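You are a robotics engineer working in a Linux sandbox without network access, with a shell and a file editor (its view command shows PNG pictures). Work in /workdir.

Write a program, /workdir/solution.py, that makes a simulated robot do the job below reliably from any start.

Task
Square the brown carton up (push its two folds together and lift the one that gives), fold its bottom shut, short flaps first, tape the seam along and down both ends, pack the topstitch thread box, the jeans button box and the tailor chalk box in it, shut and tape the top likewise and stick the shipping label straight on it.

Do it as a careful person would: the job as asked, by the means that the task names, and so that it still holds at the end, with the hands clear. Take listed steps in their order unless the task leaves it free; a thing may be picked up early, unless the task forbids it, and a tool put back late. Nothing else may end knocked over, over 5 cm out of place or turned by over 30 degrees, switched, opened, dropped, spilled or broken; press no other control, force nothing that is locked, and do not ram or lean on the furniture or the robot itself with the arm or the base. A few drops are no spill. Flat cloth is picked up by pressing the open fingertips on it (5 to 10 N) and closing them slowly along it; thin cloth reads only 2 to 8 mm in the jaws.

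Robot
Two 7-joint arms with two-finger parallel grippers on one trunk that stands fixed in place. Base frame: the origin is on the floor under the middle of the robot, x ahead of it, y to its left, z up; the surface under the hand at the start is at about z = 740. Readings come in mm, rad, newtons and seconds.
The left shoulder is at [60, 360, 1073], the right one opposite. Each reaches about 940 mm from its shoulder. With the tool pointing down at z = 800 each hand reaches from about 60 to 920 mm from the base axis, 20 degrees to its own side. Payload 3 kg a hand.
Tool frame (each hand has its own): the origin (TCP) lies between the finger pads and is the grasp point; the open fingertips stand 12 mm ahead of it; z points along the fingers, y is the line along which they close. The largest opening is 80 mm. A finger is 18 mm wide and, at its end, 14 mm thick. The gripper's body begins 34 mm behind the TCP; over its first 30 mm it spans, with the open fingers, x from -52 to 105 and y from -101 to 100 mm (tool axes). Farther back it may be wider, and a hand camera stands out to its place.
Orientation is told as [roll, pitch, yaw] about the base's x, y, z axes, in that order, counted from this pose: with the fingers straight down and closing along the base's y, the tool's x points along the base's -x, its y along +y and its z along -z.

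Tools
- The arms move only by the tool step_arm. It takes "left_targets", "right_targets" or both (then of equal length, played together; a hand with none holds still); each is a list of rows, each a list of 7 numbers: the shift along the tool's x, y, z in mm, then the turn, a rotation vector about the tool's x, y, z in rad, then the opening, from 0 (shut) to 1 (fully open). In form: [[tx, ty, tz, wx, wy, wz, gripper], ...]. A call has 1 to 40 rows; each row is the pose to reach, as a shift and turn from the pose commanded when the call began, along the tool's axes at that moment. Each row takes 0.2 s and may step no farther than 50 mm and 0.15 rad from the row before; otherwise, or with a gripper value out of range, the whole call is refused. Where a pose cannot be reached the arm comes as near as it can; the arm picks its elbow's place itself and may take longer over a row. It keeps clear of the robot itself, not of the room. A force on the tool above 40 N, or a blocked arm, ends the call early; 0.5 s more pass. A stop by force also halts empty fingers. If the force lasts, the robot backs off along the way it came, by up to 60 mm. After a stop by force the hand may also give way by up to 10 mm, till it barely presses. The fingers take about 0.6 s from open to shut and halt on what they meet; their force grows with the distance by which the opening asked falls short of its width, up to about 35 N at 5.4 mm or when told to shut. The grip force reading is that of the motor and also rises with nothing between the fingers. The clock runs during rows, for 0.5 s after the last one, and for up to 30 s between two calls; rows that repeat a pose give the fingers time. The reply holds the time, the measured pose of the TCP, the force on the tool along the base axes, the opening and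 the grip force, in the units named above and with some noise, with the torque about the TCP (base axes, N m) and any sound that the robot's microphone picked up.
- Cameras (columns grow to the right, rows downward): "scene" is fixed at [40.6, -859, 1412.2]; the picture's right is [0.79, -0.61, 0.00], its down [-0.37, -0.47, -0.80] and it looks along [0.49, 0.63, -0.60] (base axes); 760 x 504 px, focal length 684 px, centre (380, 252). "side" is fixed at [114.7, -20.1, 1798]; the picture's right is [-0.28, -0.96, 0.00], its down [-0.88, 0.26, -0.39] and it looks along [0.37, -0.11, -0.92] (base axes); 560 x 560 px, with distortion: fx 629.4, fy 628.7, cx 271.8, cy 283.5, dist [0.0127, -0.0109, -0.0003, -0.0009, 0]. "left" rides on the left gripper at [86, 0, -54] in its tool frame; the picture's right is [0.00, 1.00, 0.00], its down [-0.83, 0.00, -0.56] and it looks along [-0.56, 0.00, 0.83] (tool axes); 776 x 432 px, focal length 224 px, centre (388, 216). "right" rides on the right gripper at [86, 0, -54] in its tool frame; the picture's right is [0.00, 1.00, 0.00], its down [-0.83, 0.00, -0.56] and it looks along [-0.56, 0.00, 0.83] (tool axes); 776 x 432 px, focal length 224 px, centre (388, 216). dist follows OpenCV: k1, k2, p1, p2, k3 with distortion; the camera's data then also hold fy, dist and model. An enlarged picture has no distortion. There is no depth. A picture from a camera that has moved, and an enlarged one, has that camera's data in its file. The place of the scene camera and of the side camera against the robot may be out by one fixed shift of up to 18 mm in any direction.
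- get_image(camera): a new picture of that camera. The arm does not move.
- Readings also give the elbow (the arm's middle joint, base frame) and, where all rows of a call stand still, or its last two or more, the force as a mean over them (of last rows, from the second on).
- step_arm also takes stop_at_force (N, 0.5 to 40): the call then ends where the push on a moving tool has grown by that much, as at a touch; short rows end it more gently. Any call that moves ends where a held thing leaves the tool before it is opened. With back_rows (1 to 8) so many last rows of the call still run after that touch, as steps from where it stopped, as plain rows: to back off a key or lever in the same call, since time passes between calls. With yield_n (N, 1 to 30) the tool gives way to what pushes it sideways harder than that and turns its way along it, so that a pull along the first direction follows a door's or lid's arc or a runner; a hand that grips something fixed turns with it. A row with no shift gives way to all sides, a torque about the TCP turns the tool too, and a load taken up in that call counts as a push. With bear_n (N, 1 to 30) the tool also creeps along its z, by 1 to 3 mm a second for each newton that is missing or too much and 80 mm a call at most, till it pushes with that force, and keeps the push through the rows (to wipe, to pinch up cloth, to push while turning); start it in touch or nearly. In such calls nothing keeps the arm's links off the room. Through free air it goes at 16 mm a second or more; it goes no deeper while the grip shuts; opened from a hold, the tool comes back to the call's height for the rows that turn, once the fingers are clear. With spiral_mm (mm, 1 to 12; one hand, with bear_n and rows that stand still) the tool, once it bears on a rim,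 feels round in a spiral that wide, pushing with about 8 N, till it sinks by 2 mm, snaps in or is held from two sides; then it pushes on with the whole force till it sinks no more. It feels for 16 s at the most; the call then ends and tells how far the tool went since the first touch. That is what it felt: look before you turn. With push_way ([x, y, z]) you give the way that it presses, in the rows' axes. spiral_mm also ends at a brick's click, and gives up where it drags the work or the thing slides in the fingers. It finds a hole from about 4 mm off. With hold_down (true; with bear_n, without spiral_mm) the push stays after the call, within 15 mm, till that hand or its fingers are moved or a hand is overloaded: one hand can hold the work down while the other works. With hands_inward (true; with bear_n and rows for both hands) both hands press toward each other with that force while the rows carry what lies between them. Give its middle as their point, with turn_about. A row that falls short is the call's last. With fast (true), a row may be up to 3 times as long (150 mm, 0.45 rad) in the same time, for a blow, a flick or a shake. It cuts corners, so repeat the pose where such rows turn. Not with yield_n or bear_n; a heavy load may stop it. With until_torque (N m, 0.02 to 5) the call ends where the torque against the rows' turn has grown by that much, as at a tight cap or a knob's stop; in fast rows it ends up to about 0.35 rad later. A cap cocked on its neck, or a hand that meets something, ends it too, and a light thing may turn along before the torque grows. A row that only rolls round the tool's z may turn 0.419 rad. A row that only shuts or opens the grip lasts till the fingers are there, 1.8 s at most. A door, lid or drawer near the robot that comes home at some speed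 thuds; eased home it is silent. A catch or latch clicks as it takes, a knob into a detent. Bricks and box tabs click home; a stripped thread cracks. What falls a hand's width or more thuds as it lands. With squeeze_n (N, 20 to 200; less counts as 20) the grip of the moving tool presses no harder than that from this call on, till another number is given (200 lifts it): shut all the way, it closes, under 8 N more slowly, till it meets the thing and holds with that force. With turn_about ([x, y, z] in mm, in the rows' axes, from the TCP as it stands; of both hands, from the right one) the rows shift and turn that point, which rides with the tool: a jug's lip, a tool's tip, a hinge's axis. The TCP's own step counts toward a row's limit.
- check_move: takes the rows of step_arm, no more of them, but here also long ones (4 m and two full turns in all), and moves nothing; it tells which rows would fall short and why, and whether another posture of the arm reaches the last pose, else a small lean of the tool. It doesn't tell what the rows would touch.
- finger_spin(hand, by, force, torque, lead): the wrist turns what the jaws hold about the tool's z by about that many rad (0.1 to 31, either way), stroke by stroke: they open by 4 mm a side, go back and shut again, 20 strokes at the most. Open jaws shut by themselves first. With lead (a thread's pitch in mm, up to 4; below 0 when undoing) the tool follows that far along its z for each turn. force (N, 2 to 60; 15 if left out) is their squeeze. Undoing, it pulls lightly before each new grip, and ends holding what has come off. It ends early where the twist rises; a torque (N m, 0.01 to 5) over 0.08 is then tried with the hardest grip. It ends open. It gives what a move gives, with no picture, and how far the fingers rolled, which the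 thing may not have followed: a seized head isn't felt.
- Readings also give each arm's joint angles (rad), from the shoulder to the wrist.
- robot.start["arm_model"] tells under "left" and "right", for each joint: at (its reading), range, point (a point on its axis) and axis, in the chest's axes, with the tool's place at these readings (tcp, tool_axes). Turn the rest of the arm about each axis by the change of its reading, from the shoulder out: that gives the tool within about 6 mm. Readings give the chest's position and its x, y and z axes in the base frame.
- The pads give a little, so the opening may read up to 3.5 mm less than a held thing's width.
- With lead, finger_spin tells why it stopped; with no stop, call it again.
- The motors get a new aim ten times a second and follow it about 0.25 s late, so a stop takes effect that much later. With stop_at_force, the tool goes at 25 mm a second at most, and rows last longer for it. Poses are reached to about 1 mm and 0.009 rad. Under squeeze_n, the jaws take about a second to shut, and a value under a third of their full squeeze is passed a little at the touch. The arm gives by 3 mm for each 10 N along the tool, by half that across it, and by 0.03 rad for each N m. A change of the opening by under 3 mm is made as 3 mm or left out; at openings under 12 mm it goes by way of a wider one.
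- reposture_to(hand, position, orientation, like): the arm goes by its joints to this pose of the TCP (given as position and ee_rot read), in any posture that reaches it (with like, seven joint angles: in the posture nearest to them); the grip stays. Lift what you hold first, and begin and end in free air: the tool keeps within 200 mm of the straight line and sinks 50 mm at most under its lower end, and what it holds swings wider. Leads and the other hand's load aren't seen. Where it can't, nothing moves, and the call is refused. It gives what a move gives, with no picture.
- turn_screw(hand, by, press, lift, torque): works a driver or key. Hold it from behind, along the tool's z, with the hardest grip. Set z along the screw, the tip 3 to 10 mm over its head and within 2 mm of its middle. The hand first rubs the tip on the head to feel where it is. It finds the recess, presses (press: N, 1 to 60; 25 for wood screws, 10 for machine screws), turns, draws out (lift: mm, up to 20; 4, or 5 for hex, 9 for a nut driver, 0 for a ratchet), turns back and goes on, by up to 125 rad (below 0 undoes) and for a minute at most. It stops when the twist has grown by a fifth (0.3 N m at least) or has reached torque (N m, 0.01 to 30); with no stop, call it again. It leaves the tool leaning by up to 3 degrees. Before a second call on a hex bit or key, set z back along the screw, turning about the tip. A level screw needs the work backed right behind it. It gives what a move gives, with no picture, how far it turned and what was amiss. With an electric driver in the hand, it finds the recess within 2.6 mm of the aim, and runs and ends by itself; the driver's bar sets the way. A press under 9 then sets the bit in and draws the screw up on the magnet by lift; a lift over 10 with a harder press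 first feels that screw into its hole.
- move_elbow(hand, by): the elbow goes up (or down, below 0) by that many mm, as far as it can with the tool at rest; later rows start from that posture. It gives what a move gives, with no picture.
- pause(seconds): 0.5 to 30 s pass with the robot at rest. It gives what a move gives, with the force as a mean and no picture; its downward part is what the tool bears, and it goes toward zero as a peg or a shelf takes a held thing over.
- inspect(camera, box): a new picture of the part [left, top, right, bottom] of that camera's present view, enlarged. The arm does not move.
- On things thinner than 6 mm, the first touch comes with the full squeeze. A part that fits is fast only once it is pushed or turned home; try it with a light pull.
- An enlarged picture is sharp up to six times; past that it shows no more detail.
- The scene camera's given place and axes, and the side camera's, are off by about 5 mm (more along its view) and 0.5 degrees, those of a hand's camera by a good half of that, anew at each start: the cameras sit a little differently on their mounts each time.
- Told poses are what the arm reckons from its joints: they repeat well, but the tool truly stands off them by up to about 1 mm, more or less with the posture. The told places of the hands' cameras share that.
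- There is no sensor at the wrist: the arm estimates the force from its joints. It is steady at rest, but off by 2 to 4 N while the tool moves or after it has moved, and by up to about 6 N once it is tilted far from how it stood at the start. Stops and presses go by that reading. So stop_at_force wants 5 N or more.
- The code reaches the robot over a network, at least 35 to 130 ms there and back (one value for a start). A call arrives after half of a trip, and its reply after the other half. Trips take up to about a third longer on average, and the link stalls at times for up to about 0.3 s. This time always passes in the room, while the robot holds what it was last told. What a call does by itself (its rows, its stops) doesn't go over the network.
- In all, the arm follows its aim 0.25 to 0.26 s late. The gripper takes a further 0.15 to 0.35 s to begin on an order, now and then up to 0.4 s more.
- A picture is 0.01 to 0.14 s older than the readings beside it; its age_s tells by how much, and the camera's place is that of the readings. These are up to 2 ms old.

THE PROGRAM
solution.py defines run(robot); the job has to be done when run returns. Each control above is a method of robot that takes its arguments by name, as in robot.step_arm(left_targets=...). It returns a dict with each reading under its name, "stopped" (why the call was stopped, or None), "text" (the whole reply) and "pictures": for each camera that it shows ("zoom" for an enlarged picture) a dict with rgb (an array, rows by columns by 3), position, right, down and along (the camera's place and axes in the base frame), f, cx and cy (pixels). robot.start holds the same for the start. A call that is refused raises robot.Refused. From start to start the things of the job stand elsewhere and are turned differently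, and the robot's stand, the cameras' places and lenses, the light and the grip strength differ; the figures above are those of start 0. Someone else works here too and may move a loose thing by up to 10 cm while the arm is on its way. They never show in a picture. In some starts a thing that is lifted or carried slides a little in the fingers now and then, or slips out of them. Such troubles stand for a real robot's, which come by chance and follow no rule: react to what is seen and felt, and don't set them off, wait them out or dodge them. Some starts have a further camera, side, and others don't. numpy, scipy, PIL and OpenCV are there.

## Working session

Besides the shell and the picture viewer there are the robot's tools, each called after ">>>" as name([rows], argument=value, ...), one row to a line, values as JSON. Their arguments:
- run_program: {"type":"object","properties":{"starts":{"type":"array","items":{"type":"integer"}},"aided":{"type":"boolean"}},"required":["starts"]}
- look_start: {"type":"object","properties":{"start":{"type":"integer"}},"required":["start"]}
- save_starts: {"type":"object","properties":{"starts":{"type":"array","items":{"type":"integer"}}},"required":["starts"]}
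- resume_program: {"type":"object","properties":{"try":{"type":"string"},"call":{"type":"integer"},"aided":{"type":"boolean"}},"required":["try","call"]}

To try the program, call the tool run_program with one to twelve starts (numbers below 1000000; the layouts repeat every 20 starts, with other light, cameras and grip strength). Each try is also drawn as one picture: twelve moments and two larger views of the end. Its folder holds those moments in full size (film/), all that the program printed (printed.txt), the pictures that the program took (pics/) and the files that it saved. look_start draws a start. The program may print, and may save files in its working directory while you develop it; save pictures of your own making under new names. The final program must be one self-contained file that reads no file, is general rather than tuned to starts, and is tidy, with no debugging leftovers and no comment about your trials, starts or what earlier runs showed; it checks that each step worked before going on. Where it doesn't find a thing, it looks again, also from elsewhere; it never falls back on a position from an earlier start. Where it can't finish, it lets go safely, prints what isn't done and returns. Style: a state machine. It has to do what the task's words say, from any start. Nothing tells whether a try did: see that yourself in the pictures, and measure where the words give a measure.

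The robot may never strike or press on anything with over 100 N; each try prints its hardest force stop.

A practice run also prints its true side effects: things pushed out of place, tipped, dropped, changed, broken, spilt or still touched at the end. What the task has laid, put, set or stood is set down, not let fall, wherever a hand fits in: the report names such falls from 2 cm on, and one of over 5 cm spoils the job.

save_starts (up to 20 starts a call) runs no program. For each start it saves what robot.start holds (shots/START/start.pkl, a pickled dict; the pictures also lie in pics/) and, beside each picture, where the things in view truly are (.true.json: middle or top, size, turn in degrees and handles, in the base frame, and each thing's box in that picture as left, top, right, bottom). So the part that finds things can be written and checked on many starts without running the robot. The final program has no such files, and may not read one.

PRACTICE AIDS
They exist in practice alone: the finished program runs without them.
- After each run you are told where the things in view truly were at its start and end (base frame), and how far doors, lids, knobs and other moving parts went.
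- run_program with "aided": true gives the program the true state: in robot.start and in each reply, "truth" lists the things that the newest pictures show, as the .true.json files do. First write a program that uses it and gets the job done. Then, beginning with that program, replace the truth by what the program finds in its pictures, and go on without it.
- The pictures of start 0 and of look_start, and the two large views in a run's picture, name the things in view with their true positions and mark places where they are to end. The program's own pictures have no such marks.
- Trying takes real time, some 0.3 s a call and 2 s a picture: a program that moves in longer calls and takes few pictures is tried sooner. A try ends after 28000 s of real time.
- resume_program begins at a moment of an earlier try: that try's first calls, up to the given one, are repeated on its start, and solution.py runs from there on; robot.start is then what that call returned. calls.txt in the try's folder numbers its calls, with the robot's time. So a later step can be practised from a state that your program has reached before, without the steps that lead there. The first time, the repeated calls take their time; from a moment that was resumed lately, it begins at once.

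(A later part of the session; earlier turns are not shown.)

View /workdir/v/a.png

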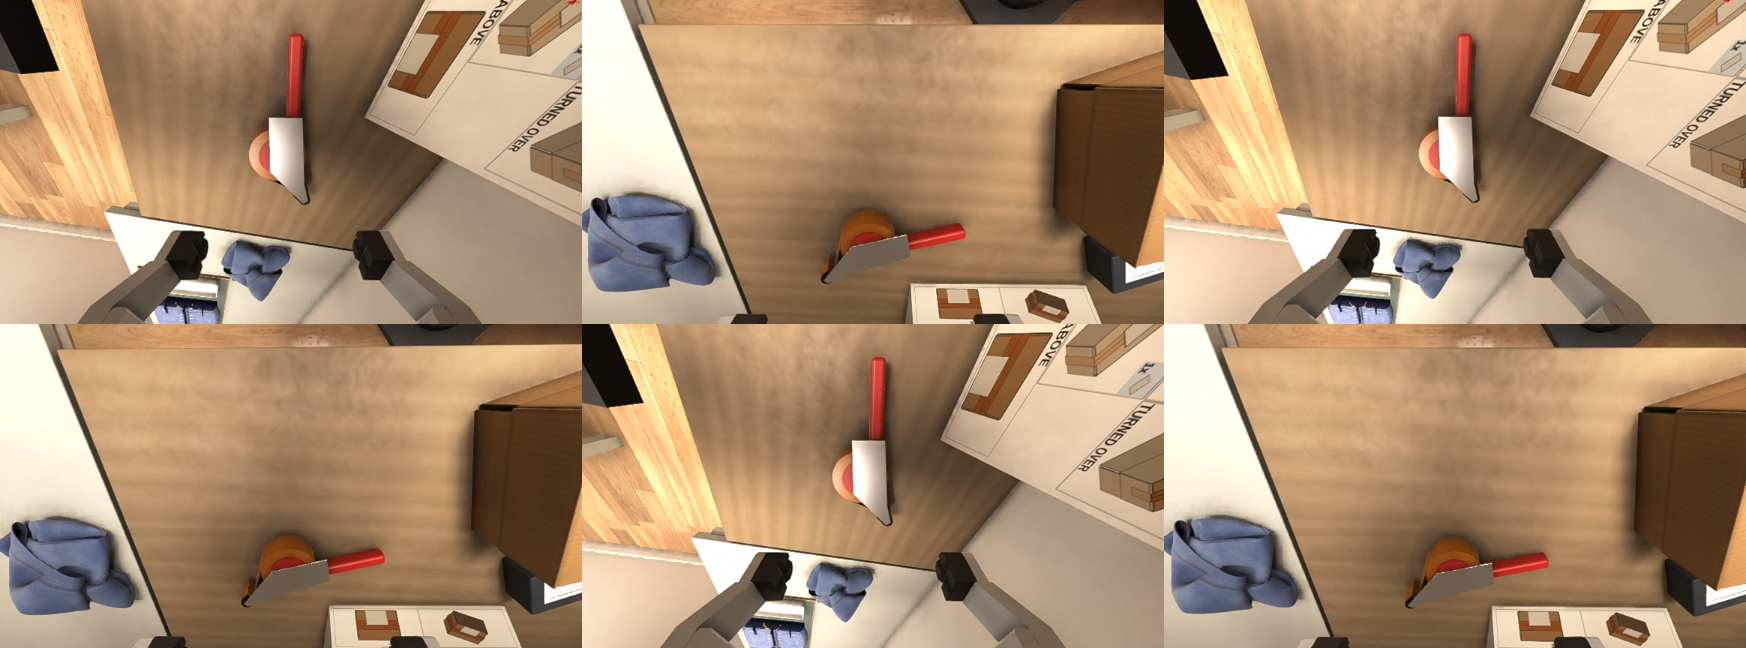

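```bash
cd /workdir; ls; wc -l src/*.py
```

```text
__pycache__
data
dev
pics
runs
shots
solution.py
src
start0
v
   129 src/a_geom.py
   517 src/b_vision.py
   194 src/c_arms.py
   291 src/d_paths.py
   873 src/e_job.py
   136 src/z_dev.py
  2140 total
```

```bash
cd /workdir; cat src/a_geom.py src/c_arms.py
```

```text
"""Sets up, packs, tapes and labels a carton with two arms.

Lengths are in mm and angles in degrees. Heights called h are counted from the table top.
"""
from collections import namedtuple
from itertools import product

import cv2
import numpy as np
from scipy.optimize import least_squares
from scipy.spatial.transform import Rotation

X, Y, Z = np.eye(3)
HANDS = ("left", "right")
SIDE = {"left": 1, "right": -1}

TABLE_Z, TABLE_DEPTH, TABLE_WIDTH = 740.0, 700.0, 1200.0
LENGTH, WIDTH, FLAP = 223.0, 154.0, 76.0    # the carton, between the middles of its walls
LONG_HINGE, SHORT_HINGE = 51.0, 47.0        # from half the height of the walls
LABEL_SIZE, FEEDER_HEIGHT, TAPE_WIDTH = (114.0, 76.0), 75.0, 48.0

Stance = namedtuple("Stance", "middle top")     # heights of the middle of the walls and of the shut upper end
BOTTOM_UP, UPRIGHT = Stance(126.0, 179.0), Stance(51.0, 104.0)

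# Colours are told as log(red / green), log(green / blue). A box's tint is that of its rim, less that of pale things.
PALE = (0.12, 0.17)
Good = namedtuple("Good", "size tint")
GOODS = {"topstitch thread box": Good((100.0, 50.0, 34.0), (0.43, 0.26)),
         "tailor chalk box": Good((80.0, 52.0, 24.0), (-0.02, 0.42)),
         "jeans button box": Good((75.0, 48.0, 30.0), (-0.08, -0.22))}


class Setback(Exception):
    """A step did not work."""


class Refusal(Setback):
    """The robot did not take a call, and nothing moved."""


# ---------------------------------------------------------------- geometry

def vec(*values):
    return np.array(values, float)


def norm(v):
    return np.linalg.norm(v, axis=-1)


def unit(v):
    v = np.asarray(v, float)
    return v / norm(v)[..., None]


def sin(angle):
    return np.sin(np.radians(angle))


def cos(angle):
    return np.cos(np.radians(angle))


def wrap(angle, period=360, about=0):
    """The angle, changed by whole periods so as to lie nearest to `about`."""
    return about + (angle - about + period / 2) % period - period / 2


def rot(axis, angle):
    return Rotation.from_rotvec(unit(axis) * np.radians(angle)).as_matrix()


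def rotvec(R):
    return Rotation.from_matrix(R).as_rotvec()


def down(yaw):
    """Tool axes with the fingers straight down; the camera looks toward `yaw`."""
    return rot(Z, yaw) @ np.diag([-1.0, 1.0, -1.0])


def frame(fingers, closing):
    """Tool axes from the way the fingers point and the line along which they close."""
    z = unit(fingers)
    y = unit(closing - z * (closing @ z))
    return np.column_stack([np.cross(y, z), y, z])


def grid(*axes):
    return np.stack(np.meshgrid(*axes, indexing="ij"), -1).reshape(-1, len(axes))


def span(low, high, step):
    return np.linspace(low, high, int(np.ceil(abs(high - low) / step)) + 1)


def around(place, radius):
    return (place.x - radius, place.x + radius), (place.y - radius, place.y + radius)


class Place(namedtuple("Place", "x y yaw")):
    """A frame on the table top: x along the thing, y to the left of that, z up."""

    @property
    def axes(self):
        c, s = cos(self.yaw), sin(self.yaw)
        return np.array([[c, -s, 0], [s, c, 0], [0, 0, 1]])

    def world(self, points):
        return np.asarray(points, float) @ self.axes.T + (self.x, self.y, TABLE_Z)

    def local(self, points):
        return (np.asarray(points, float) - (self.x, self.y, TABLE_Z)) @ self.axes

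    def moved(self, along=0, across=0, turn=0):
        return Place(*self.world((along, across, 0))[:2], self.yaw + turn)

    def facing(self, yaw, period=180):
        """The same place of a symmetric thing, told with the yaw nearest to this one."""
        return Place(self.x, self.y, wrap(self.yaw, period, yaw))

    def toward(self, other, part):
        return Place(*(np.add(self, part * np.subtract(other, self))))

    def distance(self, other):
        return np.hypot(self.x - other.x, self.y - other.y)

    def near(self, other, distance, angle):
        return self.distance(other) < distance and abs(wrap(self.yaw - other.yaw)) < angle


# ---------------------------------------------------------------- arms and cameras

Pose = namedtuple("Pose", "p R opening", defaults=(None, None, None))   # what is None stays as it is
HIGH = TABLE_Z + 340                                                    # a tool up here passes over everything
TWIST = 145                                                             # how far a wrist is turned to either side


def at(place, pose):
    """A pose, taken from the frame of a place into the base frame."""
    p, R, opening = pose
    return Pose(None if p is None else place.world(p), None if R is None else place.axes @ R, opening)


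def placed(ways, place):
    """Waypoints, each {hand: pose}, taken from the frame of a place into the base frame."""
    return [{hand: at(place, pose) for hand, pose in way.items()} for way in ways]


def only(hand, *poses):
    return [{hand: pose} for pose in poses]


def shifted(pose, shift):
    return pose._replace(p=pose.p + shift)


def heading(hand, p):
    """The direction from a hand's shoulder to a point."""
    return np.degrees(np.arctan2(p[1] - 360 * SIDE[hand], p[0] - 60))


def unwound(hand, place):
    """The place, told with the yaw at which a hand over it is least twisted; and that twist."""
    untwisted = heading(hand, place) - 43 * SIDE[hand]
    place = place.facing(untwisted, 360)
    return place, place.yaw - untwisted


def upright_posture(hand, pose):
    """Joint angles, in rad, with the elbow up and the wrist unwound, for a tool that points about down."""
    way = heading(hand, pose.p)
    roll = wrap(np.degrees(np.arctan2(-pose.R[0, 1], pose.R[1, 1])) - way, 360, -43 * SIDE[hand])
    return [np.radians(-SIDE[hand] * way), 0.1, 0, 2.1, 0, 1.0, np.radians(SIDE[hand] * roll)]


def look_pose(target, azimuth, elevation, distance):
    """The tool's pose from which its camera has the target in the middle of the part that the fingers leave free."""
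    R = rot(Z, azimuth) @ rot(Y, elevation - 70) @ down(0)
    way = rot(Z, azimuth) @ vec(cos(elevation), 0, -sin(elevation))
    return Pose(target - distance * way - R @ vec(86, 0, -54), R, 80)


class Arms:
    """Moves the tools through waypoints in the base frame and keeps track of the commanded poses."""

    def __init__(self, robot):
        self.robot, self.reply, self.heard, self.moves = robot, robot.start, "", 0
        self.aim = {hand: Pose(*self.pose(hand)[:2], self.width(hand)) for hand in HANDS}

    def call(self, control, **arguments):
        try:
            reply = getattr(self.robot, control)(**arguments)
        except self.robot.Refused as refusal:
            raise Refusal(f"{control} was refused: {refusal}") from None
        if "left_position" in reply:
            self.reply = reply
        self.moves += control in ("step_arm", "reposture_to")
        self.heard += " ".join(line for line in reply["text"].splitlines() if "heard" in line)
        return reply

    def pose(self, hand):
        R = Rotation.from_euler("xyz", self.reply[hand + "_ee_rot"]).as_matrix() @ down(0)
        return Pose(np.array(self.reply[hand + "_position"]), R)

    def width(self, hand):
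        return self.reply[hand + "_grip_width"]

    def force(self, hand):
        return np.array(self.reply[hand + "_ft_force"])

    def sync(self, *hands):
        for hand in hands:
            self.aim[hand] = Pose(*self.pose(hand)[:2], self.aim[hand].opening)

    def pause(self, seconds=0.6):
        self.call("pause", seconds=seconds)

    def steps(self, ways, speed, spin):
        """The waypoints, split into steps of one row each."""
        now = {hand: self.aim[hand] for hand in HANDS if any(hand in way for way in ways)}
        for way in ways:
            goal = {hand: Pose(*(old if new is None else new for old, new in zip(now[hand], way.get(hand, Pose()))))
                    for hand in now}
            shifts = {hand: goal[hand].p - now[hand].p for hand in now}
            turns = {hand: rotvec(now[hand].R.T @ goal[hand].R) for hand in now}
            seconds = max(max(norm(shifts[hand]) / speed, np.degrees(norm(turns[hand])) / spin) for hand in now)
            count = max(1, int(np.ceil(seconds / 0.2 - 1e-6)))
            for part in np.arange(1, count + 1) / count:
                yield {hand: Pose(now[hand].p + part * shifts[hand],
                                  now[hand].R @ Rotation.from_rotvec(part * turns[hand]).as_matrix(),
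                                  goal[hand].opening) for hand in now}
            now = goal

    def row(self, hand, pose):
        p, R, _ = self.aim[hand]
        return [float(v) for v in (*(R.T @ (pose.p - p)), *rotvec(R.T @ pose.R), np.clip(pose.opening / 80, 0, 1))]

    def move(self, ways, speed=200, spin=35, **options):
        """Runs through the waypoints at mm and degrees a second. Tells whether a touch that was asked for ended it."""
        steps = list(self.steps(ways, speed, spin))
        while steps:
            rows = {hand: [self.row(hand, step[hand]) for step in steps[:40]] for hand in steps[0]}
            wide = [i for each in rows.values() for i, row in enumerate(each) if norm(row[3:6]) > 2.6]
            count = min(wide + [len(steps), 40])
            reply = self.call("step_arm", **{hand + "_targets": rows[hand][:count] for hand in rows}, **options)
            self.aim.update(steps[count - 1])
            steps = steps[count:]
            if reply["stopped"] and "as much as was asked" in reply["text"]:
                self.sync(*rows)
                return True
            if reply["stopped"] or "out of reach" in reply["text"]:
                self.sync(*HANDS)
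                if "left the tool" in reply["text"]:
                    raise Setback("what the hand held slipped out")
                raise Setback("the arm was stopped" if reply["stopped"] else "a pose was out of reach")
            if "bear_n" in options:
                self.sync(*rows)
        return False

    def go(self, hand, *poses, **options):
        return self.move(only(hand, *poses), **options)

    def by(self, hand, shift, **options):
        return self.go(hand, shifted(self.aim[hand], shift), **options)

    def grip(self, hand, opening, **options):
        """Sets the fingers and gives the width at which they end."""
        self.go(hand, Pose(opening=opening), Pose(), **options)
        self.pause()
        return self.width(hand)

    def rise(self, *hands):
        low = {hand: Pose(vec(*self.aim[hand].p[:2], HIGH)) for hand in hands if self.aim[hand].p[2] < HIGH - 10}
        if low:
            self.move([low])

    def travel(self, hand, pose, posture=None):
        """Goes up, and then by the joints to a pose in free air, with the arm in a known posture."""
        p, R, opening = self.aim[hand]
        if norm(p - pose.p) < 3 and norm(rotvec(R.T @ pose.R)) < 0.02 and pose.opening == opening and not posture:
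            return
        self.rise(hand)
        if pose.opening is not None and pose.opening != self.aim[hand].opening:
            self.go(hand, Pose(opening=pose.opening))
        try:
            self.reposture(hand, pose, posture)
        except Refusal:
            self.reposture(hand, Pose(vec(480, 300 * SIDE[hand] - 100, HIGH + 40), down(0)))
            self.reposture(hand, pose, posture)

    def reposture(self, hand, pose, posture=None):
        reply = self.call("reposture_to", hand=hand, position=pose.p.tolist(),
                          orientation=Rotation.from_matrix(pose.R @ down(0)).as_euler("xyz").tolist(),
                          like=[float(q) for q in posture or upright_posture(hand, pose)])
        self.sync(hand)
        if reply["stopped"] or norm(self.aim[hand].p - pose.p) > 15:
            self.sync(*HANDS)
            raise Setback("the arm did not get there")


class Cameras:
    """The two hand cameras."""

    def __init__(self, arms):
        self.arms = arms
        self.mounts = {hand: np.zeros(6) for hand in HANDS}
        self.first = {hand: (arms.robot.start["pictures"][hand], arms.pose(hand)) for hand in HANDS}

    def view(self, hand, points=None):
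        """A new picture; enlarged, if points are given, to the part that holds them."""
        if points is None:
            picture = self.arms.call("get_image", camera=hand)["pictures"][hand]
        else:
            picture = self.arms.call("inspect", camera=hand, box=self.box(hand, points))["pictures"]["zoom"]
        return View(picture, self.mounts[hand], self.arms.width(hand))

    def box(self, hand, points):
        (picture, then), now = self.first[hand], self.arms.pose(hand)
        pixels = View(picture, self.mounts[hand]).project((points - now.p) @ now.R @ then.R.T + then.p)
        size = np.array(picture["rgb"].shape[1::-1])
        low = np.clip(pixels.min(0), 0, size - 60)
        return [int(v) for v in (*low, *np.clip(pixels.max(0), low + 60, size))]
```

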